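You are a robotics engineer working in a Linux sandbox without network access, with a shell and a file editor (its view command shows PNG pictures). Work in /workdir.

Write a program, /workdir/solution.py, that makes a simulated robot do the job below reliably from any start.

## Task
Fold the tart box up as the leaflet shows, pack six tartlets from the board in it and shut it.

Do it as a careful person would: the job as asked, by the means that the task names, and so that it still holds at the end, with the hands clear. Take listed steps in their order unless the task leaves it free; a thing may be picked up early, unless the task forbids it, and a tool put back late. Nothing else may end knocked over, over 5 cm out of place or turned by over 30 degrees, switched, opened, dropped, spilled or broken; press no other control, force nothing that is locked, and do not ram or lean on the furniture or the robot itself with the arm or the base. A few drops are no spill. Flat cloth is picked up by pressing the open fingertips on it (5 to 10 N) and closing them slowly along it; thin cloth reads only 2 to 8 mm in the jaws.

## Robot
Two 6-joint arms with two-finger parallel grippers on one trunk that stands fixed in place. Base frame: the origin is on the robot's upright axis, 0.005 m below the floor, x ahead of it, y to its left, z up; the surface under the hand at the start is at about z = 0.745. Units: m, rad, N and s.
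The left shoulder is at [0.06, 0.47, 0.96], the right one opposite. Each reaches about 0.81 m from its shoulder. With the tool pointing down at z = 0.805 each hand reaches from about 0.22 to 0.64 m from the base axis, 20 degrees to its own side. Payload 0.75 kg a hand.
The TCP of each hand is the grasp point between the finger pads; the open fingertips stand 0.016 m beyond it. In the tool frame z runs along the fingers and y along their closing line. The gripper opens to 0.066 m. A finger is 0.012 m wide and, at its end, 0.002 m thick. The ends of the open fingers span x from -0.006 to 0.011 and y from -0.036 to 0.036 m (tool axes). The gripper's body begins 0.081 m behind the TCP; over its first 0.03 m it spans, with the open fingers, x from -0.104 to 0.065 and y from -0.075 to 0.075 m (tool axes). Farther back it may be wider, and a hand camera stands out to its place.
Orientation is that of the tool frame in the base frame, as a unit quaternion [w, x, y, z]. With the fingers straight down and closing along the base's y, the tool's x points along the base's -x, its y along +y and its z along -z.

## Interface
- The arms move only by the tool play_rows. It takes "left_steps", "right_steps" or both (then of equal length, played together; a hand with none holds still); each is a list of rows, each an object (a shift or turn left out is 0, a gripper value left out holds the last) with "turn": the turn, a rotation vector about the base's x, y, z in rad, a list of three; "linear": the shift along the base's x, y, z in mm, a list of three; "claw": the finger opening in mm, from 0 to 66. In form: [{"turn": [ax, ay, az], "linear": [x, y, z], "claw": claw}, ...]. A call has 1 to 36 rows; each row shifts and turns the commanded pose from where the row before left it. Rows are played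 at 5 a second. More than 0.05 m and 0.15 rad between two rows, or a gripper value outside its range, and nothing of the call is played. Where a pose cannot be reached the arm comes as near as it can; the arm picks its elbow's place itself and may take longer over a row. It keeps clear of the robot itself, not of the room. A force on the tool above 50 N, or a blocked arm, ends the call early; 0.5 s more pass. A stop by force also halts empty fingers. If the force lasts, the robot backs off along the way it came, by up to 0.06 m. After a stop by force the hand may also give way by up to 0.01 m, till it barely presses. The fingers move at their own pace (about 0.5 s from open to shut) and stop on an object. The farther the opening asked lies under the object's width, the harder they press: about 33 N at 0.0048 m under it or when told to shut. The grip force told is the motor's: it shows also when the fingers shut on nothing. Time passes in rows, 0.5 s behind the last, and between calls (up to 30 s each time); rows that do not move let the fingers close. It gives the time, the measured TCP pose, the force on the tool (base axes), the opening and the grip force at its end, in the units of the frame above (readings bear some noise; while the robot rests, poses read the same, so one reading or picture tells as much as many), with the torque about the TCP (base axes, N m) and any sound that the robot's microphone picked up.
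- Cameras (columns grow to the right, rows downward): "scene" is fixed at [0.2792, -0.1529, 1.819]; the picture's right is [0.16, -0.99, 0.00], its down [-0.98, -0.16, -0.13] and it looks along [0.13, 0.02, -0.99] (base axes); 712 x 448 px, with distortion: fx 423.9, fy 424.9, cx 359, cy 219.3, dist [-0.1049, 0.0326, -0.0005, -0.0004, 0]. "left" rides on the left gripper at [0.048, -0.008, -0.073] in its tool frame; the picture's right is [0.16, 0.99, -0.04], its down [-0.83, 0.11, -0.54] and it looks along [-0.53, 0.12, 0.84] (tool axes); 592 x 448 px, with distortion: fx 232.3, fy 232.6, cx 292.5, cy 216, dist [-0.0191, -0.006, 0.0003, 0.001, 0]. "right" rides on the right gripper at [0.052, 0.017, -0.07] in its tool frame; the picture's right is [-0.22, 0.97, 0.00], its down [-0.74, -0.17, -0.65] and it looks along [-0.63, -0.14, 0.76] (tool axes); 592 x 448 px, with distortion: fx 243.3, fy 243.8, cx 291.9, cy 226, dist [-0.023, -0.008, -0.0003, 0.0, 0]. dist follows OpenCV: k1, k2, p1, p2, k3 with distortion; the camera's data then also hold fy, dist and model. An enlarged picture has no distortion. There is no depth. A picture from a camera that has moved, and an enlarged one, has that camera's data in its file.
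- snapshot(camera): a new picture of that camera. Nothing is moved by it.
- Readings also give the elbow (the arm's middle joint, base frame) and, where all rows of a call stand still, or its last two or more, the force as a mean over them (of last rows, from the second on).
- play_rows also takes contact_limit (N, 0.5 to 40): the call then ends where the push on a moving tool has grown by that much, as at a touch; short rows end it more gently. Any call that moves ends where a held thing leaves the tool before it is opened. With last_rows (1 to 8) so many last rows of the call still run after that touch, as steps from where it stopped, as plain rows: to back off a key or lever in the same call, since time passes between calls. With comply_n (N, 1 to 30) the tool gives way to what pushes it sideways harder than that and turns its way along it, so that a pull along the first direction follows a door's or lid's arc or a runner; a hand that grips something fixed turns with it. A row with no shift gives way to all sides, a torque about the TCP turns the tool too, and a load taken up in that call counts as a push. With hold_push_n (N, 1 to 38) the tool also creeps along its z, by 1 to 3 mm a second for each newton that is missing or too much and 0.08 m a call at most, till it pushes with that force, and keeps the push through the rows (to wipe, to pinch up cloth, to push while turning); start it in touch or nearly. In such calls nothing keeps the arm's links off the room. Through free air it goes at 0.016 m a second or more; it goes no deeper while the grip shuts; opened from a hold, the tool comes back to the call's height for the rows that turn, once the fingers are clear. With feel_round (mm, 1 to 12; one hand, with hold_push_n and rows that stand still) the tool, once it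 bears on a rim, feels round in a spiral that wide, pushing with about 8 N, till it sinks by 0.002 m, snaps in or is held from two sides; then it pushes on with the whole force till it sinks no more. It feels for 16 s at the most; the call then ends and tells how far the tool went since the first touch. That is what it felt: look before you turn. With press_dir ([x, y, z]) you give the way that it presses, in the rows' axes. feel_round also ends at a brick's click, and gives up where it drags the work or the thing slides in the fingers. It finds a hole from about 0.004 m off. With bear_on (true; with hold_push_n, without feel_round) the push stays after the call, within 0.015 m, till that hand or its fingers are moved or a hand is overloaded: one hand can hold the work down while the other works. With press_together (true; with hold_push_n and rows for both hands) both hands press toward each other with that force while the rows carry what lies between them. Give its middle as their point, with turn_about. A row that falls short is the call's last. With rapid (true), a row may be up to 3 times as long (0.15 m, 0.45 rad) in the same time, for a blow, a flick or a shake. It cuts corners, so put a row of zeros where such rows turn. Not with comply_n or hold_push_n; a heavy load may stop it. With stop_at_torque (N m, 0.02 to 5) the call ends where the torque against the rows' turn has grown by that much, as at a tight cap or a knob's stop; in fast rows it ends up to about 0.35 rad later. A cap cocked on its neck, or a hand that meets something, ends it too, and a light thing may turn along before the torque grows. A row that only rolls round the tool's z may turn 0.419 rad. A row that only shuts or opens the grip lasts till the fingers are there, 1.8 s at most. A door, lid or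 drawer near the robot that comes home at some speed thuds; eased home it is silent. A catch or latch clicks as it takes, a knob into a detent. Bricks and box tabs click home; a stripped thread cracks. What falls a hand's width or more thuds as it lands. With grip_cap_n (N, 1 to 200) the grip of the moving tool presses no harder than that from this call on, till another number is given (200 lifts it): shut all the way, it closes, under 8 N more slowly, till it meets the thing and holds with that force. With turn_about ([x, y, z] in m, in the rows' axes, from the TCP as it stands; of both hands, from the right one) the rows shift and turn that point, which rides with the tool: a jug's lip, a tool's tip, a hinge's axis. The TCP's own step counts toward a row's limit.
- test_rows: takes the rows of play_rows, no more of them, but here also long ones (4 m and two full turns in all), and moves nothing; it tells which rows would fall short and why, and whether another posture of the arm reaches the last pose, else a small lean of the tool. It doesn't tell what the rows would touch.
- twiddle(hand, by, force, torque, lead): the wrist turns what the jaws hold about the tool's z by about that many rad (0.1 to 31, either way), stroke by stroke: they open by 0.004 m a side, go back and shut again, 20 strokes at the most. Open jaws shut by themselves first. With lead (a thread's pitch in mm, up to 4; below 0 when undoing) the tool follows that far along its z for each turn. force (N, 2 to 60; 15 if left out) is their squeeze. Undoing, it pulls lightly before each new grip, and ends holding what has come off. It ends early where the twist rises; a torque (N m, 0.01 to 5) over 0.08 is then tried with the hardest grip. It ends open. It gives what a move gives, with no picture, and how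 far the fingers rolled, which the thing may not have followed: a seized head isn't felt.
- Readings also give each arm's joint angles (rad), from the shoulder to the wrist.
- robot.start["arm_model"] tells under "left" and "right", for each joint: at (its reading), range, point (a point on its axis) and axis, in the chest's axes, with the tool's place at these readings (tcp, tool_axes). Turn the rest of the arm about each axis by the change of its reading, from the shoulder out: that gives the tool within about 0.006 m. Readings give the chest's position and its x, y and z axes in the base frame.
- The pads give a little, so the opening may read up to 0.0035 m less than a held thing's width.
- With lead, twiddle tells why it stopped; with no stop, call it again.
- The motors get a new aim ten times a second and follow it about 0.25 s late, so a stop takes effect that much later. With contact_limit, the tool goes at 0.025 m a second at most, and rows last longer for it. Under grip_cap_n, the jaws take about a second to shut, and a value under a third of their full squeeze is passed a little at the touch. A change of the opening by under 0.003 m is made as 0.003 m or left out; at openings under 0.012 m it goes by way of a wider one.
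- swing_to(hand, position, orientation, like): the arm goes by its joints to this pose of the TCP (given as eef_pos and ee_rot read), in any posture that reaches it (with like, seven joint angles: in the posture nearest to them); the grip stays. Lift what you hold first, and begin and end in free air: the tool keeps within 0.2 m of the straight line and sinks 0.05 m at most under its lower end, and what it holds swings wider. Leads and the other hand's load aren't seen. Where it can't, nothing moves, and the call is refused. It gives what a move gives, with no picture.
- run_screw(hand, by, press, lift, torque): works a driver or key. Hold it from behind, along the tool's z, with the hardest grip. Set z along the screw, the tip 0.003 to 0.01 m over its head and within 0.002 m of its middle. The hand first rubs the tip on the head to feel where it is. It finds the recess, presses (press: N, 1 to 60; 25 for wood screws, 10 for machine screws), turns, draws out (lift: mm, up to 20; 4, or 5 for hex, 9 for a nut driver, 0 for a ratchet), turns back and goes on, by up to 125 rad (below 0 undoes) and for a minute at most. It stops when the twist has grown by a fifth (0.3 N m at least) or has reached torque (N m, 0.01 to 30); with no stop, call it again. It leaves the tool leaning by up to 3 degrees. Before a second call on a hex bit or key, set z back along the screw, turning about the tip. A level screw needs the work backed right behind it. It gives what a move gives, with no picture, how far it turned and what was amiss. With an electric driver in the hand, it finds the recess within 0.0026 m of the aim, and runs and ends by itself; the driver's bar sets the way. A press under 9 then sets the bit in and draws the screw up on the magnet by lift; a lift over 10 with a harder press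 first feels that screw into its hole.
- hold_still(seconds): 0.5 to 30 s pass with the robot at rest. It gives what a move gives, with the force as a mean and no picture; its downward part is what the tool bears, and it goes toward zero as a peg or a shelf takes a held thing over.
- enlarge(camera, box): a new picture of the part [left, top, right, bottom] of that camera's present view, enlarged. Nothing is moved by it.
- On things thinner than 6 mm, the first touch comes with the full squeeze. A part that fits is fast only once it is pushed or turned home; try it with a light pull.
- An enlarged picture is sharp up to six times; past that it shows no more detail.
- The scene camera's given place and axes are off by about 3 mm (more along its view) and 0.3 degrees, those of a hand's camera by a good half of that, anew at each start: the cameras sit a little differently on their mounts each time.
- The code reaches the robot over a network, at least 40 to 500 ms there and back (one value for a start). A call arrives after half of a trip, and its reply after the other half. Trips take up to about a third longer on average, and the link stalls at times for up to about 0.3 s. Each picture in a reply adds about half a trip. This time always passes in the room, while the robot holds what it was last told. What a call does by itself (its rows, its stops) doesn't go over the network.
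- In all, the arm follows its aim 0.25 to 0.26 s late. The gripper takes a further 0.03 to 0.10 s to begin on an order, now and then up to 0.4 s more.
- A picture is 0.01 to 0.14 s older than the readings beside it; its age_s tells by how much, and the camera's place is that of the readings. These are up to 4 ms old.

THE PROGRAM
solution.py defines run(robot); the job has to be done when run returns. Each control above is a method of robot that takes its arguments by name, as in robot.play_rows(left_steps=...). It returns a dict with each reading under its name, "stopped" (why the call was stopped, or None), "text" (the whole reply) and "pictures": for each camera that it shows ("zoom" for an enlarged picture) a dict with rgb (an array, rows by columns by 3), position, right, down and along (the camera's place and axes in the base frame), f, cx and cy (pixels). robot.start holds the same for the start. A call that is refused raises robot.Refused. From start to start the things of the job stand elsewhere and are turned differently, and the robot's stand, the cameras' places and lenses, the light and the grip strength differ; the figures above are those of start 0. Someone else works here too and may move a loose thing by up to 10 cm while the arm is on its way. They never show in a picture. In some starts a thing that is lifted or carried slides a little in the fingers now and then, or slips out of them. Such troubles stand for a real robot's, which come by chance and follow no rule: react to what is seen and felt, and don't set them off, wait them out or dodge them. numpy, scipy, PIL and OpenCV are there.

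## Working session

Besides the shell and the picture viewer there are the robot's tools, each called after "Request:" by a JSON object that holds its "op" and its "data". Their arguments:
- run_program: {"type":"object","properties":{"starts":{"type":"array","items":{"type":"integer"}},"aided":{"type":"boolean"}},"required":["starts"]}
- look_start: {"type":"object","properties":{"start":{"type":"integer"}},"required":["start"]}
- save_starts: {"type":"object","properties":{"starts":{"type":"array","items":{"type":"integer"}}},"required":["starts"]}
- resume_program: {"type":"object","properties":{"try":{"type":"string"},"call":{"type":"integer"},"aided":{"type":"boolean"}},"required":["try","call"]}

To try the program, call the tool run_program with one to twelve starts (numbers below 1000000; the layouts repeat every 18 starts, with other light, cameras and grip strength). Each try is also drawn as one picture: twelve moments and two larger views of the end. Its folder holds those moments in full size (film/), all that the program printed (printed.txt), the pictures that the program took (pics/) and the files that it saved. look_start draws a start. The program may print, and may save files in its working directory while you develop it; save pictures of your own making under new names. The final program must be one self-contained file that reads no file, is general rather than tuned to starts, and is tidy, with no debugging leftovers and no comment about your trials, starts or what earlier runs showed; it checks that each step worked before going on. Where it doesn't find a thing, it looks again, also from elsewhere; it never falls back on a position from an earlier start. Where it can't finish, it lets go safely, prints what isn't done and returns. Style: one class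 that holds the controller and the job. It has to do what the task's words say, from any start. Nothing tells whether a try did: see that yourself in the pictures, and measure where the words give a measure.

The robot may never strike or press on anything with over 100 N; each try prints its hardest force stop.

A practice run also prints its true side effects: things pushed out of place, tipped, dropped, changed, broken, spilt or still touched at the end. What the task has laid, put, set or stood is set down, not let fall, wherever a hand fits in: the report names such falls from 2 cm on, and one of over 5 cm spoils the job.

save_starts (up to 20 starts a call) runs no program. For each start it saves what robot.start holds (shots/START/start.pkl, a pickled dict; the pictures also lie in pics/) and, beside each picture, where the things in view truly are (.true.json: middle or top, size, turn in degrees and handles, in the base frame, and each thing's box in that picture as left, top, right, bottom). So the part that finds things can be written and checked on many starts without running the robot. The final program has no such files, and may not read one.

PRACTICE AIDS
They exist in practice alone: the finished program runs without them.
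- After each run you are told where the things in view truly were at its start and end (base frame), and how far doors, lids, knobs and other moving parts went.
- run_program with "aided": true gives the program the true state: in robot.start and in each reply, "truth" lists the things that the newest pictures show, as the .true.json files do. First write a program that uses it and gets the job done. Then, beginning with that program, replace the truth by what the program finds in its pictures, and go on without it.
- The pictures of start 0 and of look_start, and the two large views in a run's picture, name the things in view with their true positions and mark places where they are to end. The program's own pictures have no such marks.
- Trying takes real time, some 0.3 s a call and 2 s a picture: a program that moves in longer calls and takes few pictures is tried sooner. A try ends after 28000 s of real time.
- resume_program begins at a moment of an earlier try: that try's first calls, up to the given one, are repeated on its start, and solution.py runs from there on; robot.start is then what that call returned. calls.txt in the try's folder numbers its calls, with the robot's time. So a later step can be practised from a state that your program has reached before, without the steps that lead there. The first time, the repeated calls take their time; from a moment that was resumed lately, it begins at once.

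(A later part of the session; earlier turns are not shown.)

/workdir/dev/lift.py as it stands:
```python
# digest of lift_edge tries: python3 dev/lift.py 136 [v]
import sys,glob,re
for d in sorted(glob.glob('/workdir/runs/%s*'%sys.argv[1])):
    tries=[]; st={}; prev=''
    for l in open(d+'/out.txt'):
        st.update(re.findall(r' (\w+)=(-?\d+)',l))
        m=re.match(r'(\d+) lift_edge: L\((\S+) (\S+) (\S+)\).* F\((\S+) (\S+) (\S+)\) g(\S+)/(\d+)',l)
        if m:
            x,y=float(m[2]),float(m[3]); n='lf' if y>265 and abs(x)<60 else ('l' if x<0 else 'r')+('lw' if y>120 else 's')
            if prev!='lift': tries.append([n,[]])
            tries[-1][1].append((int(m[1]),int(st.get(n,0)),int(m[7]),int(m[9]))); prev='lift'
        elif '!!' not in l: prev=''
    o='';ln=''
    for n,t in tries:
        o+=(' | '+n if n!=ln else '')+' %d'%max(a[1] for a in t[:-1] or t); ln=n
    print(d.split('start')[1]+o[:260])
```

```bash
cd /workdir && cat src/e_plan.py src/i_pack.py src/k_run.py
```

```text
    # ---- Where on the table the box is worked on

    def map_table(self, picture):
        """Note the table's top, the board, and what else stands about."""
        def cleaned(mask):
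            mask = cv2.morphologyEx(mask.astype(np.uint8), cv2.MORPH_OPEN, np.ones((3, 3)))
            return cv2.morphologyEx(mask, cv2.MORPH_CLOSE, np.ones((9, 9)))

        def filled(cells):
            return cv2.fillConvexPoly(np.zeros(GRID.shape[:2], np.uint8), cv2.convexHull(np.round(cells).astype(np.int32)), 1)

        def largest(mask):
            outlines = cv2.findContours(cleaned(mask), cv2.RETR_EXTERNAL, cv2.CHAIN_APPROX_SIMPLE)[0]
            if not outlines:
                raise Trouble("the table or the board is not to be seen")
            return filled(max(outlines, key=cv2.contourArea))

        view, (table, white) = self.top_view(picture), self.table_and_card(picture)
        own = filled((np.r_[self.box_outline(), self.shadow(self.box_outline())][:, :2] - GRID[0, 0])[:, ::-1] / CELL)
        self.support = largest(table | own)
        self.board = largest(np.where(own, self.board, self.support & (view[..., 0] > 1.35 * view[..., 2] + 5) & ~table & ~white))
        tall = cleaned(white & self.support & (1 - cv2.dilate(own | self.board, np.ones((5, 5)))))
        self.heights = np.minimum(tall * 6 + 1.9 * depth_in(tall), 270) + self.board * BOARD

    def room(self, places):
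        """How far some places are from the things on the table."""
        return on_grid(depth_in(self.heights == 0) - depth_in(self.heights > 0), places)

    def clearance(self, boxes):
        """How far the box, as it is now, would be from other things at each of these places."""
        outline = place_points(panel_frames(self.angles), RIM_PANEL, RIM_POINT)[:, :2].astype(np.float32)
        corners = cv2.convexHull(outline)[:, 0]
        points = [a + (b - a) * part for a, b in zip(corners, np.roll(corners, 1, 0)) for part in np.arange(0, 1, 25 / np.linalg.norm(b - a))]
        points += [(0, y) for y in range(-80, 260, 40)]
        return np.min([self.room(on_boxes(boxes, *point)) for point in points], 0)

    def work_place(self, step, *later):
        """The best place for the box for a step of the job, and if may be for later ones; where it lies, if that will do."""
        boxes = np.stack(np.meshgrid(np.arange(300, 460, 4), np.arange(-60, 400, 4), np.arange(-20, 21, 2.5)), -1).reshape(-1, 3)
        boxes = np.r_[[self.box], boxes]

        def beyond(hand, reach, x, y):
            return np.linalg.norm(on_boxes(boxes, x, y) - SHOULDER[hand][:2] - self.errors[hand][6:8], axis=1) - reach

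        def too_near(x, *ys):
            return 2 * (PLINTH_EDGE + self.errors["left"][6] + 25 - np.max([on_boxes(boxes, x, y)[:, 0] for y in ys], 0))

        def too_low(x, y, height):
            return (on_grid(self.heights, on_boxes(boxes, x, y)) - height) / 2

        def off_table(x, y):
            return 50 - 50 * on_grid(self.support, on_boxes(boxes, x, y))

        shortfalls = {
            "left side": [too_near(-189, -45, 45), beyond("left", 550, 100, 0)],
            "right side": [too_near(-125, 0), beyond("left", 550, 110, 0), too_low(185, 0, 90)],
            "left front ear": [too_near(-184, -126), beyond("left", 560, -60, -126), 0.5 * beyond("right", 690, 50, -170)],
            "right front ear": [beyond("left", 552, 100, -126), 5 * beyond("left", 565, 100, -126), too_low(195, -100, 90)],
            "front": [too_near(-170, 45), 12 - self.room(on_boxes(boxes, -68, -215)), 0.5 * beyond("right", 700, -68, -66),
                      2 * beyond("right", 745, -68, -66), beyond("left", 560, 96, 0), too_low(170, 0, 100)],
            "back": [too_near(-184, 121), 0.5 * beyond("right", 670, -96, -46), beyond("left", 550, 100, 0), too_low(192, 100, 105)],
            "right lid wing": [too_near(-90, 290), beyond("left", 530, 130, 230)],
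            "left lid wing": [too_near(-174, 205, 250), beyond("left", 530, 130, 230), off_table(-85, 260)],
            "packing": [too_near(-172, -110), too_near(-90, 336), 0.1 * beyond("right", 570, 56, 32), beyond("left", 560, -96, 45), beyond("left", 620, 0, -16)],
        }
        general = [2 * (16 - self.clearance(boxes)), off_table(-85, -80), off_table(-85, 80)]
        cost = (np.maximum(shortfalls[step] + general, 0) ** 2).sum(0) + 0.3 * (boxes[:, 2] ** 2 + np.linalg.norm(boxes - self.box, axis=1))
        if cost[0] < cost.min() + 100:
            return self.box
        cost += sum(0.1 * (np.maximum(shortfalls[name], 0) ** 2).sum(0) for name in later) + 1000 * (cost > cost.min() + 50)
        return boxes[cost.argmin()]

    def slide_way(self, goal):
        """The places through which the box gets to the goal with the most room to spare."""
        count = int(max(np.linalg.norm((goal - self.box)[:2]) / 12, abs(goal - self.box)[2] / 2.5)) + 2
        bows = [vec(x, y, 0) for x in range(-60, 61, 20) for y in range(-60, 61, 20)]
        ways = np.linspace(self.box, goal, count) + np.array([np.outer(sin(np.linspace(0, 180, count)), bow) for bow in bows])
        squeeze = np.maximum(20 - self.clearance(ways.reshape(-1, 3)), 0).reshape(len(bows), -1)
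        return ways[((squeeze ** 2).mean(1) + 0.3 * np.linalg.norm(bows, axis=1)).argmin()]

    # ---- Packing

    def filling_fit(self, picture, floor, places, margin):
        """A grid around some places, and how well each point fits the round yellow filling of a tartlet standing at this height."""
        low, high = places[:, :2].min(0) - margin, places[:, :2].max(0) + margin
        grid = np.dstack(np.mgrid[low[0]:high[0], low[1]:high[1]])
        view = self.top_view(picture, floor + TARTLET_HEIGHT - 2, grid)
        slope = np.array(np.gradient(cv2.GaussianBlur(np.log(np.maximum(view @ vec(1, 1, -1), 0) + 20), (0, 0), 0.6)))
        offsets = np.mgrid[-25:26, -25:26]
        ring = np.exp(-(np.hypot(*offsets) - FILLING_RADIUS) ** 2 / 0.8)
        inwards = -offsets * ring / ring.sum() / FILLING_RADIUS
        fit = sum(cv2.filter2D(part / (np.hypot(*slope) + 0.02), -1, kernel) for part, kernel in zip(slope, inwards))
        return grid, fit * (cv2.blur(yellowness(view), (25, 25)) > 0.18)

    def find_tartlets(self, picture, floor, places, margin):
        """The tartlets near some places that stand at about this height: x, y and the height of their foot over the table."""
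        grid, fit = self.filling_fit(picture, floor, places, margin)
        peaks = (fit > FILLING_FIT) & (fit == cv2.dilate(fit, np.ones((41, 41))))
        found, eye = grid[peaks][np.argsort(-fit[peaks])], self.camera(picture)[0]
        feet = np.where(self.in_box(found), CARD, BOARD * on_grid(self.board, found))
        return np.c_[found + (found - eye[:2]) * ((floor - feet) / (eye[2] - self.table))[:, None], feet]

    def see_tartlets(self):
        """Map the table anew, and tell where the tartlets stand. Those that the scene camera doesn't show are sought from above."""
        def views():
            for margin in (100, 250):
                yield self.close_up(np.c_[area, np.full(len(area), self.table)], margin), BOARD, area, margin
            yield self.view_from_above(self.box[:2], 190), CARD, area[-1:], 130
            yield self.view_from_above(area.mean(0), 250), BOARD, area, 150

        self.map_table(self.picture("scene"))
        area, tartlets = np.r_[GRID[self.board > 0], [self.box[:2]]], np.zeros((0, 3))
        for view in views():
            for tartlet in self.find_tartlets(*view):
                if (np.linalg.norm(tartlets - tartlet, axis=1) > 30).all():
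                    tartlets = np.r_[tartlets, [tartlet]]
            if len(tartlets) >= len(SEATS):
                break
            print("only", len(tartlets))  # DEV
        tartlets = tartlets[:len(SEATS)]
        for tartlet in tartlets[~self.in_box(tartlets)]:
            self.heights[np.linalg.norm(GRID - tartlet[:2], axis=2) < TARTLET_RADIUS + 10] = tartlet[2] + TARTLET_HEIGHT
        return tartlets

    def in_box(self, places):
        return (abs((places[:, :2] - self.box[:2]) @ self.box_frame()[1][:2, :2]) < (96, 86)).all(1)

    def on_tartlet(self, place, yaw, lean, claw):
        """The fingers on both sides of a tartlet, the hand leaning about the line they close on."""
        axes = about(Z, yaw) @ about(Y, lean) @ tool_axes(-Z, Y)
        return waypoint(place + Z * (self.table + 19) + axes[:, 2] * 9.5, axes, claw, speed=12)

    def plan_transfer(self, tartlets, movable, goal, yaws):
        """The hand, the tartlet and the way of least effort to bring one of the movable tartlets to the goal."""
        def cost(hand, place, yaw, lean, claw, others):
            point = self.on_tartlet(place, yaw, lean, claw)
            effort = self.effort(hand, [shifted(point, Z * (CARRY_HEIGHT - place[2])), point])
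            if effort > 100 or self.joints(hand, point["tcp"], point["axes"], JOINT_GIVE) is None:
                return np.inf
            tops = np.c_[tartlets[others] + Z * (self.table + TARTLET_HEIGHT), np.full(others.sum(), TARTLET_RADIUS)]
            return effort + np.interp(finger_room(point, np.r_[tops, rim]), (-20, -2, 3, 10), (600, 60, 15, 0))

        rim, inside, plans = np.c_[self.box_outline(), np.ones(len(RIM_POINT))], self.in_box(tartlets), []
        endings = sorted((cost(hand, goal, yaw, lean, 57, ~(movable & inside)), hand, yaw, lean)
                         for hand in HANDS for yaw in yaws for lean in range(-36, 37, 9))
        for end_cost, hand, yaw, lean in endings:
            if end_cost < min([200] + [plan[0] for plan in plans]):
                for k in np.flatnonzero(movable):
                    opening, others = 58 if inside[k] else 66, np.arange(len(tartlets)) != k
                    passed = (np.linalg.norm(np.linspace(tartlets[k], goal, 40)[:, None] - tartlets[others], axis=2).min(0) < 42).sum()
                    plans += [(end_cost + cost(hand, tartlets[k], yaw + twist, lean, opening, others) + abs(twist) / 20 + 8 * passed,
                               hand, k, yaw, twist, lean, opening) for twist in range(-165, 166, 15)]
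        for total, hand, k, yaw, twist, lean, opening in sorted(plans)[:200]:
            stations = np.r_[[(*tartlets[k], yaw + twist)],
                             np.linspace((*tartlets[k, :2], CARRY_HEIGHT, yaw + twist), (*goal[:2], CARRY_HEIGHT, yaw), 6), [(*goal, yaw)]]
            way = [self.on_tartlet(station[:3], station[3], lean, TARTLET_GRIP) for station in stations]
            if total < 250 + 250 * inside[k] and self.effort(hand, way) < 100:
                print("transfer", hand, round(total), tartlets[k], round(yaw), twist, lean)  # DEV
                return hand, tartlets[k], way, opening
        return None

    def tartlet_offset(self, hand, place):
        """How far from a place the hand's camera sees a tartlet, or None. Its known size gives its height."""
        picture, found = self.picture(hand), []
        for rise in range(-9, 10):
            grid, fit = self.filling_fit(picture, place[2] + rise, place[None], 42)
            fit *= np.linalg.norm(grid - place[:2], axis=2) < 16
            found.append((fit.max(), *(grid.reshape(-1, 2)[fit.argmax()] - place[:2]), rise))
        print("offset", np.round(max(found), 2).round(1).tolist())  # DEV
        return np.array(max(found)[1:]) if max(found)[0] > FILLING_FIT else None

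    def holds_tartlet(self, hand):
        tcp, axes = self.pose(hand)
        middle, ring = tcp + axes @ vec(3, 0, 7.5), np.c_[cos(np.arange(0, 360, 20)), sin(np.arange(0, 360, 20))]
        view = self.top_view(self.picture(hand), middle[2] - self.table, middle[:2] + np.multiply.outer((4, 8, 12), ring))
        print("holds", np.percentile(yellowness(view) * 100, (10, 50)).round(), round(self.gap(hand), 1), self.reading[hand + "_grip_force"])  # DEV
        return self.reading[hand + "_grip_force"] > 0.6 or np.median(yellowness(view)) > 0.21

    def bring(self, hand, way):
        """Move with a tartlet. So light a grip is at times felt as lost, so the camera decides whether it is."""
        for _ in range(6):
            try:
                self.settle(hand, way, 2.5, carrying=True)
                return True
            except Trouble:
                if not self.holds_tartlet(hand):
                    return False
                way = way[np.argmin([np.linalg.norm(point["tcp"] - self.pose(hand)[0]) for point in way]):]
        self.settle(hand, way, 2.5)
        return True

    def transfer(self, hand, tartlet, way, opening, aside=np.zeros(3)):
        """Carry a tartlet along a way, low and lightly held, and tell whether it got there.

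        It comes down `aside` of its goal, clear of its neighbours, and is then eased over.
        """
        self.approach(hand, [dict(way[1], claw=opening)] * 2)
        offset = self.tartlet_offset(hand, tartlet)
        if offset is None:
            return False
        way = [shifted(point, offset if k < 2 else offset * Z) for k, point in enumerate(way)]
        grasp, down = way[0], way[-1]
        self.settle(hand, [shifted(grasp, Z * 20, claw=opening)], 2.5)
        self.settle(hand, [dict(grasp, claw=opening)], 2.5)
        self.move(**{hand: [grasp] * 8}, grip_cap_n=2)
        held = (self.bring(hand, [shifted(grasp, Z * 12, speed=5)]) and self.holds_tartlet(hand)
                and self.bring(hand, [*way[1:-2], shifted(way[-2], aside), shifted(down, aside + Z * 28)]) and self.holds_tartlet(hand)
                and self.bring(hand, [shifted(down, aside + Z * 5), shifted(down, Z * 4, speed=4)]))
        if held:
            self.move(**{hand: [dict(down, speed=2)]})
        released = dict(self.here(hand), claw=57)
        self.move(**{hand: [released] * 5})
        self.move(**{hand: [shifted(released, Z * 14, speed=4), self.aloft(hand, released)]})
        return held

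    def pass_on(self, tartlets, movable):
        """Set a tartlet down on the part of the board that the other hand reaches."""
        spots = GRID[depth_in(self.board) > 34]
        spots = spots[(np.linalg.norm(spots[:, None] - tartlets[:, :2], axis=2) > 66).all(1)]
        for spot in spots[np.linalg.norm(spots - SHOULDER["left"][:2], axis=1).argsort()][:200:20]:
            plan = self.plan_transfer(tartlets, movable, np.r_[spot, BOARD], range(0, 360, 30))
            if plan:
                self.transfer(*plan)
                self.park(plan[0])
                return
        raise Trouble("no tartlet is in reach")

    def pack(self):
        """Fill the seats. Only a tartlet that was set down counts; one that slipped into the box is taken up again."""
        if not self.filled.any():
            self.carry("packing")
        for _ in range(20):
            self.look({"back wall": 4})
            tartlets = self.see_tartlets()
            origin, axes = self.box_frame()
            seats = origin * (1, 1, 0) + SEATS @ axes.T
            seated = np.linalg.norm(tartlets[:, None] - seats, axis=2) < 16
            self.filled &= seated.any(0)
            if self.filled.all() or len(tartlets) != 6: print("tarts", ((tartlets - origin) @ axes)[self.in_box(tartlets), :2].round().astype(int).tolist(), len(tartlets))  # DEV
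            if self.filled.all():
                return
            seat, loose = self.filled.argmin(), ~seated[:, self.filled].any(1)
            astray = loose & self.in_box(tartlets)
            plan = self.plan_transfer(tartlets, astray if astray.any() else loose, seats[seat], self.box[2] + vec(0, 180))
            if plan:
                self.filled[seat] = self.transfer(*plan, axes @ X * 6 * np.sign(SEATS[seat, 0]))
                self.park(plan[0])
            else:
                self.pass_on(tartlets, loose)
        raise Trouble("the tartlets are not all in the box")

    # ---- The job

    def survey(self):
        self.park(*HANDS)
        self.find_blank()
        self.map_table(self.picture("scene"))
        for hand, views in (("left", 8), ("right", 6)):
            self.calibrate(hand, views)
            self.park(hand)
        self.look()
        self.see_tartlets()

    def attempt(self, what, step):
        """Do a step of the job; after a trouble, let go and begin it again."""
        for _ in range(3):
            self.vigour = dict.fromkeys(HANDS, 1.0)
            try:
                step()
                return True
            except (Trouble, self.robot.Refused) as trouble:
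                print(f"Trouble {what}: {trouble}")
                self.let_go()
        return False

    def steps(self):
        return (("finding the box", self.survey), ("folding the sides", self.fold_sides), ("folding the front ears", self.fold_front_ears),
                ("folding the front wall", self.fold_front_wall), ("folding the back and the lid's flaps", self.fold_back),
                ("packing the tartlets", self.pack), ("shutting the lid", self.shut_lid))

    def run(self):
        self.wake(*HANDS)
        steps = self.steps()
        for number, (what, step) in enumerate(steps):
            if not self.attempt(what, step):
                print("Not done:", ", ".join(what for what, _ in steps[number:]))
                return
        print("The box is folded, packed and shut.")
```

```bash
cd /workdir && cat src/g_front.py src/h_back.py; cat dev/x1.py; cat mkfinal.sh
```

```text
    # ---- The sides and the front

    def fold_side(self, name):
        self.carry(name, *FRONT_STEPS)
        self.raise_flap(name, 44)
        self.carry(name, *FRONT_STEPS)
        self.crease(name)

    def fold_sides(self):
        for name in sorted(SIDE_WALLS, key=lambda name: self.flap(name)["effort"]):
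            self.insist(self.fold_side, 70, name)

    def leaning(self, hand, lean, aside=0.0):
        """The way the fingers point, in the box's frame, when a hand leans back towards its shoulder."""
        origin, axes = self.box_frame()
        return unit((origin - SHOULDER[hand]) * (1, 1, 0)) @ axes @ about(Z, -aside) * sin(lean) - Z * cos(lean)

    def ear_ways(self, name, far=158):
        """Ways for the left hand to twist an ear in by its free end. Its side leans out, so that the ear clears the base."""
        wall, out, _, corners = PANELS[name]
        up = PANELS[wall][1]

        def twisting(first, sense):
            angles = np.r_[np.linspace(first, far, 12), far, np.linspace(far, rest_angle(far), 8)]
            way = pinching([self.astride(name, {wall: 82, name: angle}, (up * 127.5 + out * (abs(corners[1][1]) - 17))[:2], -up, sense)
                            for angle in angles], 40 if first == self.angles[name] else 54)
            # Where the wrist can't turn all the way, the open hand pushes the ear through the first part.
            aside = self.box_frame()[1] @ (up * 0.8 - out * 0.14) * (first - self.angles[name])
            return [shifted(point, aside) for point in way[:2]] + [dict(way[1], speed=8)] + way[2:]

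        return [twisting(first, sense) for first in (self.angles[name], max(self.angles[name], 52)) for sense in (1, -1)]

    def fold_front_ear(self, name):
        """The right hand presses the blank down while the left folds the ear."""
        def pressing(x, y, along, sense):
            return [self.at(vec(0, y, height) - PANELS[PANELS[name][0]][1] * x, along, np.cross(along, Z) * sense, 0, push=-Z * press, speed=5)
                    for height, press in ((70, 0), (12, 0), (CARD, 0), (CARD, 5), (CARD, 11))]

        self.see_tartlets()
        self.carry(name, "front")
        way, hold = self.best_ways(left=self.ear_ways(name), right=[
            pressing(x, y, self.leaning("right", lean, aside), sense) for x, y in ((0, -170), (20, -170), (40, -170), (75, -170), (50, -146), (72, -146))
            for lean in range(28, 53, 4) for aside in (-15, 0, 15) for sense in (1, -1)])
        self.follow("right", hold, within=4)
        self.follow("left", way)
        self.angles[name] = 82
        self.move(right=hold[:0:-1])

    def fold_front_ears(self):
        for side in SIDES.values():
            self.insist(self.fold_front_ear, 74, side + " front ear")

    def over_front_wall(self, steps, sense, lean):
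        """One fingertip `inside` the front wall's crease at a height, the other one outside."""
        return [dict(self.at(vec(55, inside - 86.5, height), -Z * cos(lean) + X * sin(lean), Y * sense, claw, finger=sense,
                             gap=max(claw, inside), push=-Z * press, speed=5), hold=(sense, lean)) for inside, height, claw, press in steps]

    def tipped(self, grip, edge, degrees):
        """Where a hand that grips the box must go to tip it over one of its bottom edges."""
        origin, axes = self.box_frame()
        pivot, tilt = origin + axes @ edge, about(axes @ unit(np.cross(Z, edge)), degrees)
        return dict(grip, tcp=pivot + tilt @ (grip["tcp"] - pivot), axes=tilt @ grip["axes"], push=np.zeros(3), speed=5)

    def roll_front_wall(self):
        """The left hand tips the box; the right gets a finger under the front wall, stands it up and rolls it over.

        Returns the way by which that finger eases off and presses again.
        """
        def sweep(leans, aside):
            steps = [(back - 135, 70, 0, 0), (back - 120, 9, 0, 0), (-88, 11, 0, 0)]
            steps += [(-84 * cos(a), 84 * sin(a), 2 * sin(a), 2 * cos(a)) for a in range(18, 91, 12)]
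            steps += [(11, 81, 4, -2), (20, 74, 3, -4), (25, 64, 2, -6), (27, 55, 1, -8), (27, 50, 1, -8)]
            steps += [(24, 62, 0, 0), (28, 68, 0, 0), (23, 68, 0, 0), (27, 60, 2, -4), (29, 50, 3, -7)]
            return [self.at(vec(-68, s - 86.5, z), self.leaning("right", np.interp(s, (-88, 0), leans), aside), Y, 40, finger=-1,
                            push=vec(0, ahead, up), speed=8) for s, z, ahead, up in steps]

        def grip(flap):
            upright = self.on_wall(flap, 89, 28, speed=5)
            tipped = self.tipped(upright, X * 100, 9)
            return taking(self.on_wall(flap, self.angles["left side"], 28), 36) + [upright, tipped, shifted(tipped, self.box_frame()[1] @ Y * back)]

        # Where the finger has no room to come down before the blank, the box draws back for it.
        back = next((by for by in (0, 16) if all(on_grid(self.heights, on_boxes(self.box[None], x, y + by)) <= top
                                                 for x in (-98, -77, -56) for y, top in ((-215, 0), (-240, BOARD)))), 30)
        later = self.over_front_wall([(37, 45, 54, 0)], 1, -8)
        hold, way = self.best_ways(left=[grip(flap) for flap in self.flaps("left side") if flap["crease"][1] > 20 and abs(flap["skew"]) < 20],
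                                   right=[sweep((first, last), aside) for first in (35, 40) for last in range(35, 61, 5)
                                          for aside in (-20, -10, 0, 12, 20)], then_left=later)
        upright, tipped = hold[-3:-1]
        self.follow("left", hold)
        self.follow("right", way[:3])
        self.move([tipped] + [dict(upright, push=-Z * press) for press in (0, 10, 20)])
        self.move(right=way[3:-5])
        self.move(leaving(upright))
        self.angles.update({"front wall": 90, "wall top": 90, "inner wall": 5, "left side": 90, "right side": 90,
                            "left front ear": 90, "right front ear": 90})
        return way[-5:]

    def seat_far_ear(self, easing):
        """With the far side held upright and the right finger easing off, the far ear slips in under the front wall's top."""
        way = self.best_ways(left=[taking(self.on_wall(flap, 88, 28), 36) + [self.on_wall(flap, 92, 28, push=-Z * 20)]
                                   for flap in self.flaps("right side")])
        self.follow("left", way)
        self.move(right=easing)
        self.move(leaving(way[-1]))

    def take_over_front_wall(self, easing):
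        """The left hand sets a finger on the inner wall, which gives when nothing props it; then the right hand lifts off."""
        take = [(37, 110, 54, 0), (37, 58, 54, 0), (37, 49, 54, 4), (37, 40, 54, 4), (22, 10, 24, 4)]
        for _ in range(6):
            self.seat_far_ear(easing)
            way = self.best_ways(left=[self.over_front_wall(take, sense, lean) for sense in (1, -1) for lean in (-8, 0, 8)])[:-1]
            self.follow("left", way, within=2)
            if self.pose("left")[0][2] < way[-1]["tcp"][2] + 5.5:
                self.move(right=self.best_ways(right=[[shifted(easing[-1], self.box_frame()[1] @ by, push=Z) for by in ((-5, -2, 12), away)]
                                                      for away in ((-36, -22, 28), (-12, -35, 28))]))
                return way[0]["hold"]
            self.move(way[1::-1])
        raise Trouble("the inner wall won't turn down")

    def tuck_inner_wall(self, hold):
        """One finger of the left hand backs the front wall while the other turns the inner wall down to its slots."""
        down = [(36, 34, 48, 4), (34, 28, 40, 3), (30, 25, 32, 2), (26, 23, 27, 2), (23, 18, 23.5, 2), (22, 12, 23.5, 3), (22, 10, 23.5, 4)]
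        self.look()
        self.move(self.over_front_wall(down, *hold))
        # The tabs bind on the floor and creep on under a lasting squeeze, the faster the lower it is.
        for squeezes in range(30):
            gap = self.gap("left")
            if gap < 10.5:
                break
            if squeezes % 4 == 1:
                self.move(self.over_front_wall([(gap + 3, height, gap + 9, press) for height, press in ((12, 0), (12, 0), (6, 2), (6, 2), (6, 0))], *hold))
            self.move(self.over_front_wall([(gap - 5, 7 if squeezes else 14, 0, 0)] * 10, *hold))
        self.angles["inner wall"] = 90

    def press_tabs_home(self, hold):
        """While the left hand pinches the two walls together, the right presses on their top till both tabs have clicked."""
        def pressing(lean, aside):
            return [self.at(vec(-68, -74, height), self.leaning("right", lean, aside), Y, 40, finger=-1, push=vec(0, 0.15, -1) * press, speed=5)
                    for height, press in ((80, 0), (62, 0), (50, 0), (50, 8), (50, 16), (50, 24), (50, 32))]

        above, near, top, *presses = self.best_ways(right=[pressing(lean, aside) for lean in range(35, 61, 5) for aside in (-20, -10, 0, 12, 20)])
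        for _ in range(3):
            self.move(self.over_front_wall([(10, 9, 0, press) for press in (0, 8, 14, 14, 14)], *hold))
            self.settle("right", [dict(above, speed=0), near], 2)
            for press in presses:
                self.move(right=[dict(press, push=press["push"] / 2)] + [press] * 4)
                if self.clicks >= 2:
                    break
            self.move(self.over_front_wall([(10, 13, 0, 0), (11, 13, 12, 0), (14, 13, 18, 0)] + [(22, 13, 36, 0)] * 3, *hold))
            if self.clicks >= 2:
                break
            self.move(right=[top, near])
        self.move(self.over_front_wall([(22, 70, 36, 0)], *hold))
        self.move(right=[top, above])
        self.inspect("front wall")
        if self.clicks < 2:
            raise Trouble("the front wall's tabs won't click home")

    def fold_front_wall(self):
        if self.angles["front wall"] < 20 or not self.still_folded(FRONT_ANGLES, FRONT_SPRUNG):
            self.clicks = 0
        self.look(FRONT_ANGLES if self.angles["front wall"] > 20 else ())
        self.see_tartlets()
        self.carry("front")
        easing = self.roll_front_wall()
        self.look()
        hold = self.take_over_front_wall(easing)
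        self.tuck_inner_wall(hold)
        self.press_tabs_home(hold)

    # ---- The back and the lid

    def astride(self, name, angles, place, along, sense):
        """The fingertips shut on a panel. The place and the way they point are given as on the flat blank."""
        axes, shift = panel_frames(angles)[name]
        return self.at(axes @ vec(*place, CARD / 2) + shift, axes @ along, axes[:, 2] * sense, 0)

    def hold_box(self):
        """The right hand takes the near side by its front end, with its bulk turned away from the lid."""
        grips = [self.astride("left side", {"left side": 89}, (-130.5, -46), X * cos(lean) + Y * sin(lean), sense)
                 for sense in (1, -1) for lean in (35, 40)]
        way = self.best_ways(right=[taking(grip, 30) + [dict(grip, push=-Z * 12)] for grip in grips if grip["axes"][2, 0] > 0])
        self.follow("right", [dict(way[1], tcp=way[1]["tcp"] + Z * 45)] + way[1:])
        return way[-1]

    def release_box(self, grip):
        away = self.box_frame()[1] @ vec(-3, -16, 22)
        self.move(right=[backed(grip, 0, claw) for claw in (0, 30, 30)] + [dict(backed(grip, 0, 30), tcp=grip["tcp"] + away * k) for k in (1, (4, 4, 1))])

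    def fold_back_ears(self, *names):
        """One finger pushes each ear round and squeezes it against its side, which the other finger backs."""
        def squeezing(sign, sense, lean):
            steps = [(-18, 38, 32), (-18, 38, 32), (8, 36, 18), (22, 27, 16), (30, 12, 16), (33, -5, 16), (31, -18, 14), (25, -27, 10),
                     (17, -32, 6), (11, -34, 4), (7, -35, 3), (7, -35, 3)]
            steps += steps[:3:-1] + [(30, 12, 16)]
            return [self.at(vec(sign * (96.5 - inside), 83.3 + behind, 28 if 0 < k < len(steps) - 1 else 75), Y * -sin(lean) - Z * cos(lean),
                            X * sense, inside + outside - 2, finger=-sign * sense, speed=9) for k, (inside, behind, outside) in enumerate(steps)]

        grip = self.hold_box()
        self.look()
        for name in names:
            sign = PANELS[PANELS[name][0]][1][0]
            self.follow("left", self.best_ways(left=[squeezing(sign, sense, lean) for sense in (1, -1) for lean in (0, 12)]))
            self.angles[name] = 90
        self.release_box(grip)

    def fold_lid_wing(self, name):
        self.carry(name)
        self.raise_flap(name, 28)
        self.bend(self.flap(name), 174)

    def fold_lid_flap(self, name):
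        self.raise_flap(name, 28)
        self.bend(self.flap(name), 113)

    def raise_back_wall(self, name):
        """The right hand tips the box; the left gets a finger under the lid and swings it up, which creases the back wall."""
        def sweep(sense, lean, aside):
            steps = [(262, 80), (246, 9), (196, 9)] + [(194 * cos(a), 194 * sin(a)) for a in (*range(12, 93, 10), 96, *range(90, 29, -10))]
            return [self.at(vec(0, 86.5 + s, z), about(Z, aside) @ vec(0, -sin(lean), -cos(lean)), Y * sense, 64, finger=sense, speed=12)
                    for s, z in steps + [(205, 70), (245, 90)]]

        self.carry("back")
        grip = self.hold_box()
        self.look()
        way = self.best_ways(left=[sweep(sense, lean, aside) for sense in (1, -1) for lean in (40, 45) for aside in (0, 15, 30)])
        self.move(right=[self.tipped(grip, -Y * 88, 8)])
        self.follow("left", way[:3])
        if self.lag("left")[1] < -7:
            self.move(way[1::-1])
            self.move(right=[backed(grip, 0, 0)])
            raise Trouble("the finger doesn't get under the lid")
        self.move(right=[backed(grip, 0, 0), grip])
        self.move(way[3:])
        self.angles[name] = 28
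        self.release_box(grip)

    def fold_back(self):
        self.carry("back")
        self.insist(self.fold_back_ears, 86, "left back ear", "right back ear")
        self.mark("be")  # DEV
        for side in ("right", "left"):
            self.insist(self.fold_lid_wing, 88, side + " lid wing")
        self.insist(self.fold_lid_flap, 45, "lid flap")
        self.mark("flat")  # DEV
        self.insist(self.raise_back_wall, 12, "back wall")
AIDED=False
QUIET|={'tuck_lid_flap','lower_lid','let_go','roll_front_wall'}
NAMES='cal sides ears front back packed shut'.split()
def exp(g):
    if not STATE: g.wake(*HANDS)
    k=NAMES.index({'be':'front','flat':'front'}.get(g.stage,g.stage))+1 if STATE else 0
    for n,(what,f) in list(zip(NAMES,g.steps()))[k:]:
        if not g.attempt(what,f): print('Not done',n); return
        g.mark(n)
#!/bin/bash
cd /workdir; cat src/[a-w]_*.py | grep -v '# DEV' > solution.py
printf '\n\ndef run(robot):\n    TartBoxJob(robot).run()\n' >> solution.py
python3 -m py_compile solution.py && python3 -m pyflakes solution.py 2>/dev/null; wc solution.py
```

```bash
cd /workdir && ls runs | tail -16; cat runs/137*/out.txt | cut -c1-150 | head -50; python3 dev/lift.py 136; cat dev/harness.py
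```

```text
134_start202
134_start207
135_start204
136_start207
136_start208
136_start212
136_start213
136_start214
136_start215
136_start216
136_start217
136_start218
136_start219
136_start220
136_start221
137_start220
117 look (-0 -0 -0) ls~3 366/52 
trial 11 8 skew 0
  A 79.0 3.2 B 146.8 0.2 pull 6 P 22 g 65.8/0 ang 0.0 slid -1
  A 78.9 3.2 B 143.9 0.4 pull 6 P 22 g 63.1/8 ang 0.1 slid -2
  A 78.8 3.1 B 143.7 2.5 pull 8 P 30 g 62.9/7 ang 2.5 slid -4
  A 79.0 3.3 B 143.9 2.5 pull 6 P 36 g 62.9/7 ang 2.4 slid -5
  A 78.8 3.2 B 143.7 2.6 pull 10 P 36 g 62.9/10 ang 2.5 slid -5
  A 78.6 3.0 B 143.1 6.8 pull 10 P 40 g 62.7/10 ang 8.2 slid -5
  A 78.6 2.9 B 142.8 9.2 pull 10 P 40 g 62.5/9 ang 11.0 slid -5
  A 78.2 3.0 B 142.0 11.6 pull 10 P 40 g 62.3/10 ang 13.8 slid -5
  A 79.4 3.2 B 128.2 11.3 pull 4 P 34 g 47.5/0 ang 0.1 slid -5
rest 0.1
141 look (1 1 -1) ls~3 361/59 
trial 16 8 skew 0
  A 81.3 3.2 B 149.2 0.4 pull 5 P 22 g 66.0/0 ang 0.1 slid 1
  A 81.0 3.2 B 143.6 0.3 pull 6 P 21 g 60.7/7 ang 0.0 slid -1
  A 82.2 3.1 B 144.7 2.3 pull 8 P 30 g 60.5/7 ang 2.6 slid -3
  A 81.5 3.1 B 144.0 2.1 pull 7 P 36 g 60.5/7 ang 2.3 slid -5
  A 81.3 3.0 B 143.8 2.1 pull 7 P 34 g 60.5/15 ang 2.4 slid -5
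  A 81.4 2.9 B 143.6 6.3 pull 10 P 39 g 60.3/14 ang 7.7 slid -5
  A 81.2 3.1 B 142.7 9.3 pull 11 P 43 g 59.8/14 ang 10.9 slid -5
  A 81.1 3.0 B 142.1 11.3 pull 10 P 40 g 59.6/13 ang 13.6 slid -5
  A 81.9 3.1 B 142.4 13.5 pull 10 P 41 g 59.4/15 ang 15.6 slid -6
  A 81.7 3.1 B 141.8 15.8 pull 11 P 41 g 59.4/14 ang 18.4 slid -6
  A 81.8 3.1 B 140.9 18.2 pull 10 P 41 g 59.0/13 ang 21.5 slid -6
rest 4.6
168 look (2 1 -0) ls~8 349/64 ls=5
trial 21 8 skew 0
  A 80.2 3.2 B 147.9 0.3 pull 4 P 19 g 65.8/0 ang 4.6 slid 0
  A 81.1 3.4 B 143.8 0.7 pull 2 P 15 g 60.7/6 ang 4.5 slid -2
  A 81.4 3.3 B 144.1 2.7 pull 7 P 27 g 60.7/6 ang 7.0 slid -3
  A 80.5 3.1 B 143.2 2.4 pull 8 P 34 g 60.7/6 ang 7.0 slid -3
  A 80.7 3.0 B 143.2 2.4 pull 7 P 36 g 60.5/20 ang 7.0 slid -4
  A 80.6 2.9 B 142.6 6.6 pull 11 P 42 g 60.1/20 ang 12.3 slid -4
  A 81.2 3.1 B 142.7 9.3 pull 10 P 43 g 59.8/19 ang 15.5 slid -5
  A 80.9 3.2 B 142.0 11.5 pull 10 P 40 g 59.6/18 ang 18.3 slid -5
  A 81.1 3.2 B 141.6 13.7 pull 11 P 42 g 59.4/18 ang 20.9 slid -5
  A 80.8 3.1 B 140.7 15.8 pull 10 P 42 g 59.2/17 ang 23.7 slid -5
  A 80.9 3.2 B 139.7 18.3 pull 11 P 42 g 58.7/16 ang 26.9 slid -5
rest 8.0
== mark end 192 t=359
207 | rs 13 48 | ls 39 | rlw 48 | llw 6 6 14 6 6 6 6 14 14 14 6 5 14 5 6 5 5 5 5 2 1 1 1 1 1 1 1 1 1 1 1 1 1 1 1 1 1 1 1 1 1 1 1 1 1 1 1 1 1 1 1 1 1 1 1 1 1 1 1 1 1 1 1 1 1 1 1 1 1 1 1 1 1 1 1 1 1 1 1 1 1
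208 | rs 39 54 44 | ls 35 | rlw 45 | llw 44 | lf 93 42
212 | rs 14 17 54 52 | ls 37 | rlw 2 3 45 | llw 45 | lf 48
213 | ls 38 | rs 39 | rlw 46 | llw 13 14 47 | lf 48
214 | rs 38 52
215 | rs 37 | ls 39 | rlw 3 4 46 | llw 44 | lf 48
216 | ls 38 | rs 32 47 | rlw 12 45 | llw 42 | lf 96
217 | ls 39 | rs 39 | rlw 2 4 44 | llw 45 | lf 46
218 | ls 39 | rs 38 | llw 43 | lf 1 95
219 | ls 37 | rs 3 3 40 | rlw 44 | llw 4 | lf 4 52
220 | rs 14 43 | ls 12 12 12 4 12 12 12 12 3 13 5 12 12 12 3 12 2 4 3 13 3 5 5 3 3 5 3 4 4 5 4 5 4 5 3 5 3 4 3 4 5 4 1 4 4 0 0 0 0 0 1 0 0 0 0 0 1 1 0 0 0 0 0 0 0 0 0 0 0 0 0 0 0 0 0 0 0 0 0 0 0
221 | rs 38 | ls 5 6 39 | rlw 43 | llw 47 | lf 50


import zlib, pickle, builtins, traceback, time
np.set_printoptions(suppress=True, linewidth=200, precision=1)
_f=open('out.txt','w')
def print(*a): builtins.print(*a,file=_f,flush=True)
_s=lambda a,k=1:'('+' '.join('%.*f'%(k,x) for x in a)+')'
_n=lambda n:''.join(w[0] for w in n.split())
class Dev(TartBoxJob):
    def __init__(s,robot):
        s.n=0; s.T={}; s.log=[]; s.tips={h:0 for h in HANDS}; s.shown={}; s.t0=None; s.quiet=False; s.looking=None; s.take(robot.start); super().__init__(robot)
    def take(s,r):
        for t in r.get('truth',[]):
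            if t['name']!='tartlet': s.T[t['name'].replace('tart box ','')]=t
        N={t['name']:t for t in r.get('truth',[])}
        if 'tart box lid' in N and 'tart box' in N and 'tart box back wall' not in N:
            b=N['tart box']; d=(np.array(N['tart box lid']['pivot'])-b['centre'])*1000@about(Z,b['yaw']); s.T['back wall']=dict(now=bearing((d[1]-86.5,d[2]-b['tilt']*1.5))-b['tilt'])
        if 'truth' in r: s.fresh=[t['name'].replace('tart box ','') for t in r['truth']]; s.tarts=[t for t in r['truth'] if t['name']=='tartlet']
    def call(s,c,**k):
        s.n+=1; r=super().call(c,**k); s.take(r)
        if c!='snapshot' and c!='enlarge':
            extra=[l for l in r['text'].split('\n') if not l.startswith(('time','left_','right_','chest','left joints','right joints','stops so far','head pan'))]
            if extra: print('  !!',[e[:200] for e in extra])
        return r
    def tbox(s):
        b=s.T['tart box']; t=vec(b['centre'][0]*1000,b['centre'][1]*1000,b['yaw'])
        if s.t0 is None: s.t0=s.box-t
        return t+s.t0
    def truth(s):
        if not s.T: return ''
        d=s.tbox()-s.box; now={'box':(_s(np.r_[d[:2]@about(Z,s.box[2])[:2,:2],d[2]],0) if abs(d).max()>1.6 else '0')+('tilt%g'%s.T['tart box']['tilt'] if s.T['tart box']['tilt'] else '')}
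        now.update({_n(n):'%.0f'%(round(t['now'])+0.) for n,t in s.T.items() if 'now' in t})
        o=' '.join('%s=%s'%kv for kv in now.items() if s.shown.get(kv[0],'0')!=kv[1]); s.shown=now; return o
    def sync(s,box=True):
        s.angles.update({n:t['now'] for n,t in s.T.items() if n in s.angles})
        if box: s.box=s.tbox()
    def move(s,left=(),right=(),**k):
        import sys; fr=sys._getframe(1); n=s.n
        while fr.f_code.co_name in ('settle','travel','follow'): fr=fr.f_back
        tag=fr.f_code.co_name; K=SPLIT.get(tag)
        if K and (not len(left) or not len(right)):
            for i in range(0,max(len(left),len(right)),K): s.move1(tag,left[i:i+K],right[i:i+K],**k)
        else: s.move1(tag,left,right,**k)
    def move1(s,tag,left,right,**k):
        n=s.n
        try: super().move(left,right,**k)
        finally:
            for h,w in zip(HANDS,(left,right)):
                if len(w): SERVO.append((s.n,tag,h,s.joints(h,*s.wanted[h]),s.motors(h),s.heading[h].copy(),s.lead[h].copy(),s.push[h],s.reading[h+'_contact_force']))
            o='%d %s:'%(s.n,tag); c,B=s.box_frame()
            for h,w in zip(HANDS,(left,right)):
                if not len(w):
                    if tag in SPLIT and s.push[h].any(): o+=' %sF%s'%(h[0],_s(s.reading[h+'_contact_force']@B,0))
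                    continue
                p,R=s.pose(h); g=s.gap(h); sd=np.sign(w[-1]['tip'][1]); tp=lambda k:_s((p+R@vec(3,k*(g/2+1),16)-c)@B)
                o+=' %s%s%s F%s g%.1f/%.0f'%(h[0].upper(),tp(sd),tp(-sd) if sd else '',_s(s.reading[h+'_contact_force']@B,0),g,s.reading[h+'_grip_force'])+(' z%s y%s'%(_s(R[:,2]@B,2),_s(R[:,1]@B,2)) if tag in SPLIT else '')
            if s.n>n and not s.quiet and tag not in QUIET: print(o,s.truth())
    def picture(s,camera,reply=None):
        p=super().picture(camera,reply)
        if reply is not s.robot.start: s.log.append(dict(n=s.n,pic={k:v for k,v in p.items() if k not in('smooth','rgb')},png=cv2.imencode('.png',p['rgb'])[1],state=s.state(),look=s.looking,motors={h:s.motors(h) for h in HANDS},gaps={h:s.gap(h) for h in HANDS}))
        return p
    def state(s): return pickle.loads(pickle.dumps({k:v for k,v in s.__dict__.items() if k not in('overview','robot','log','reading','heights','room','support','board')}))
    def close_up(s,*a):
        p=super().close_up(*a)
        if s.looking and AIDED: s.sync(False)
        return p
    def look(s,*a,**k):
        b=s.box.copy(); an=dict(s.angles); s.looking=(s.n,a,k)
        if AIDED: s.sync(False)
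        try: r=super().look(*a,**k)
        finally: s.looking=None
        d=s.box-b
        print('%d look'%s.n,_s(np.r_[d[:2]@about(Z,b[2])[:2,:2],d[2]],0),' '.join('%s~%.0f'%(_n(n),s.angles[n]) for n in dict(a[0] if a else ())),'%d/%d'%s.counts,s.truth())
        if AIDED:
            s.sync(False); d=s.tbox()-s.box
            if abs(d).max()>4: s.sync()
        return r
    def find_blank(s):
        super().find_blank()
        if s.T: s.t0=None; s.tbox()
    def mark(s,name): open('state_%s.pkl'%name,'wb').write(zlib.compress(pickle.dumps({**s.state(),**{k:np.minimum(s.__dict__[k],250).astype(s.__dict__[k].dtype).round() for k in ('heights','support','board') if k in s.__dict__},'stage':name}))); print('== mark',name,s.n,'t=%.0f'%s.reading['time'])
SERVO=[]; SPLIT={}
QUIET={'calibrate','park','hover','hold_down','approach','lift_off','carry','release_box','hold_box','transfer','bring','hover','bend','crease','fold_front_ear','seat_far_ear','fold_back_ears','raise_back_wall'}
STATE=None; AIDED=True
def run(robot):
    extra=not {'scene','zoom'}&set(robot.start.get('pictures',()))
    if extra: robot.start={**robot.start,**robot.hold_still(seconds=0.5),**robot.snapshot(camera='scene')}
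    g=Dev(robot)
    if STATE: g.__dict__.update(pickle.loads(zlib.decompress(STATE))); g.__dict__.pop('room',0); g.n+=2*extra; g.take(robot.start); g.overview=g.picture('scene')
    try: exp(g)
    except Trouble as e: print('TROUBLE',e,[f.name for f in traceback.extract_tb(e.__traceback__)])
    except Exception: print(traceback.format_exc()[-700:])
    finally: g.mark('end'); pickle.dump(g.log,open('log.pkl','wb')); pickle.dump(SERVO,open('servo.pkl','wb'))
```

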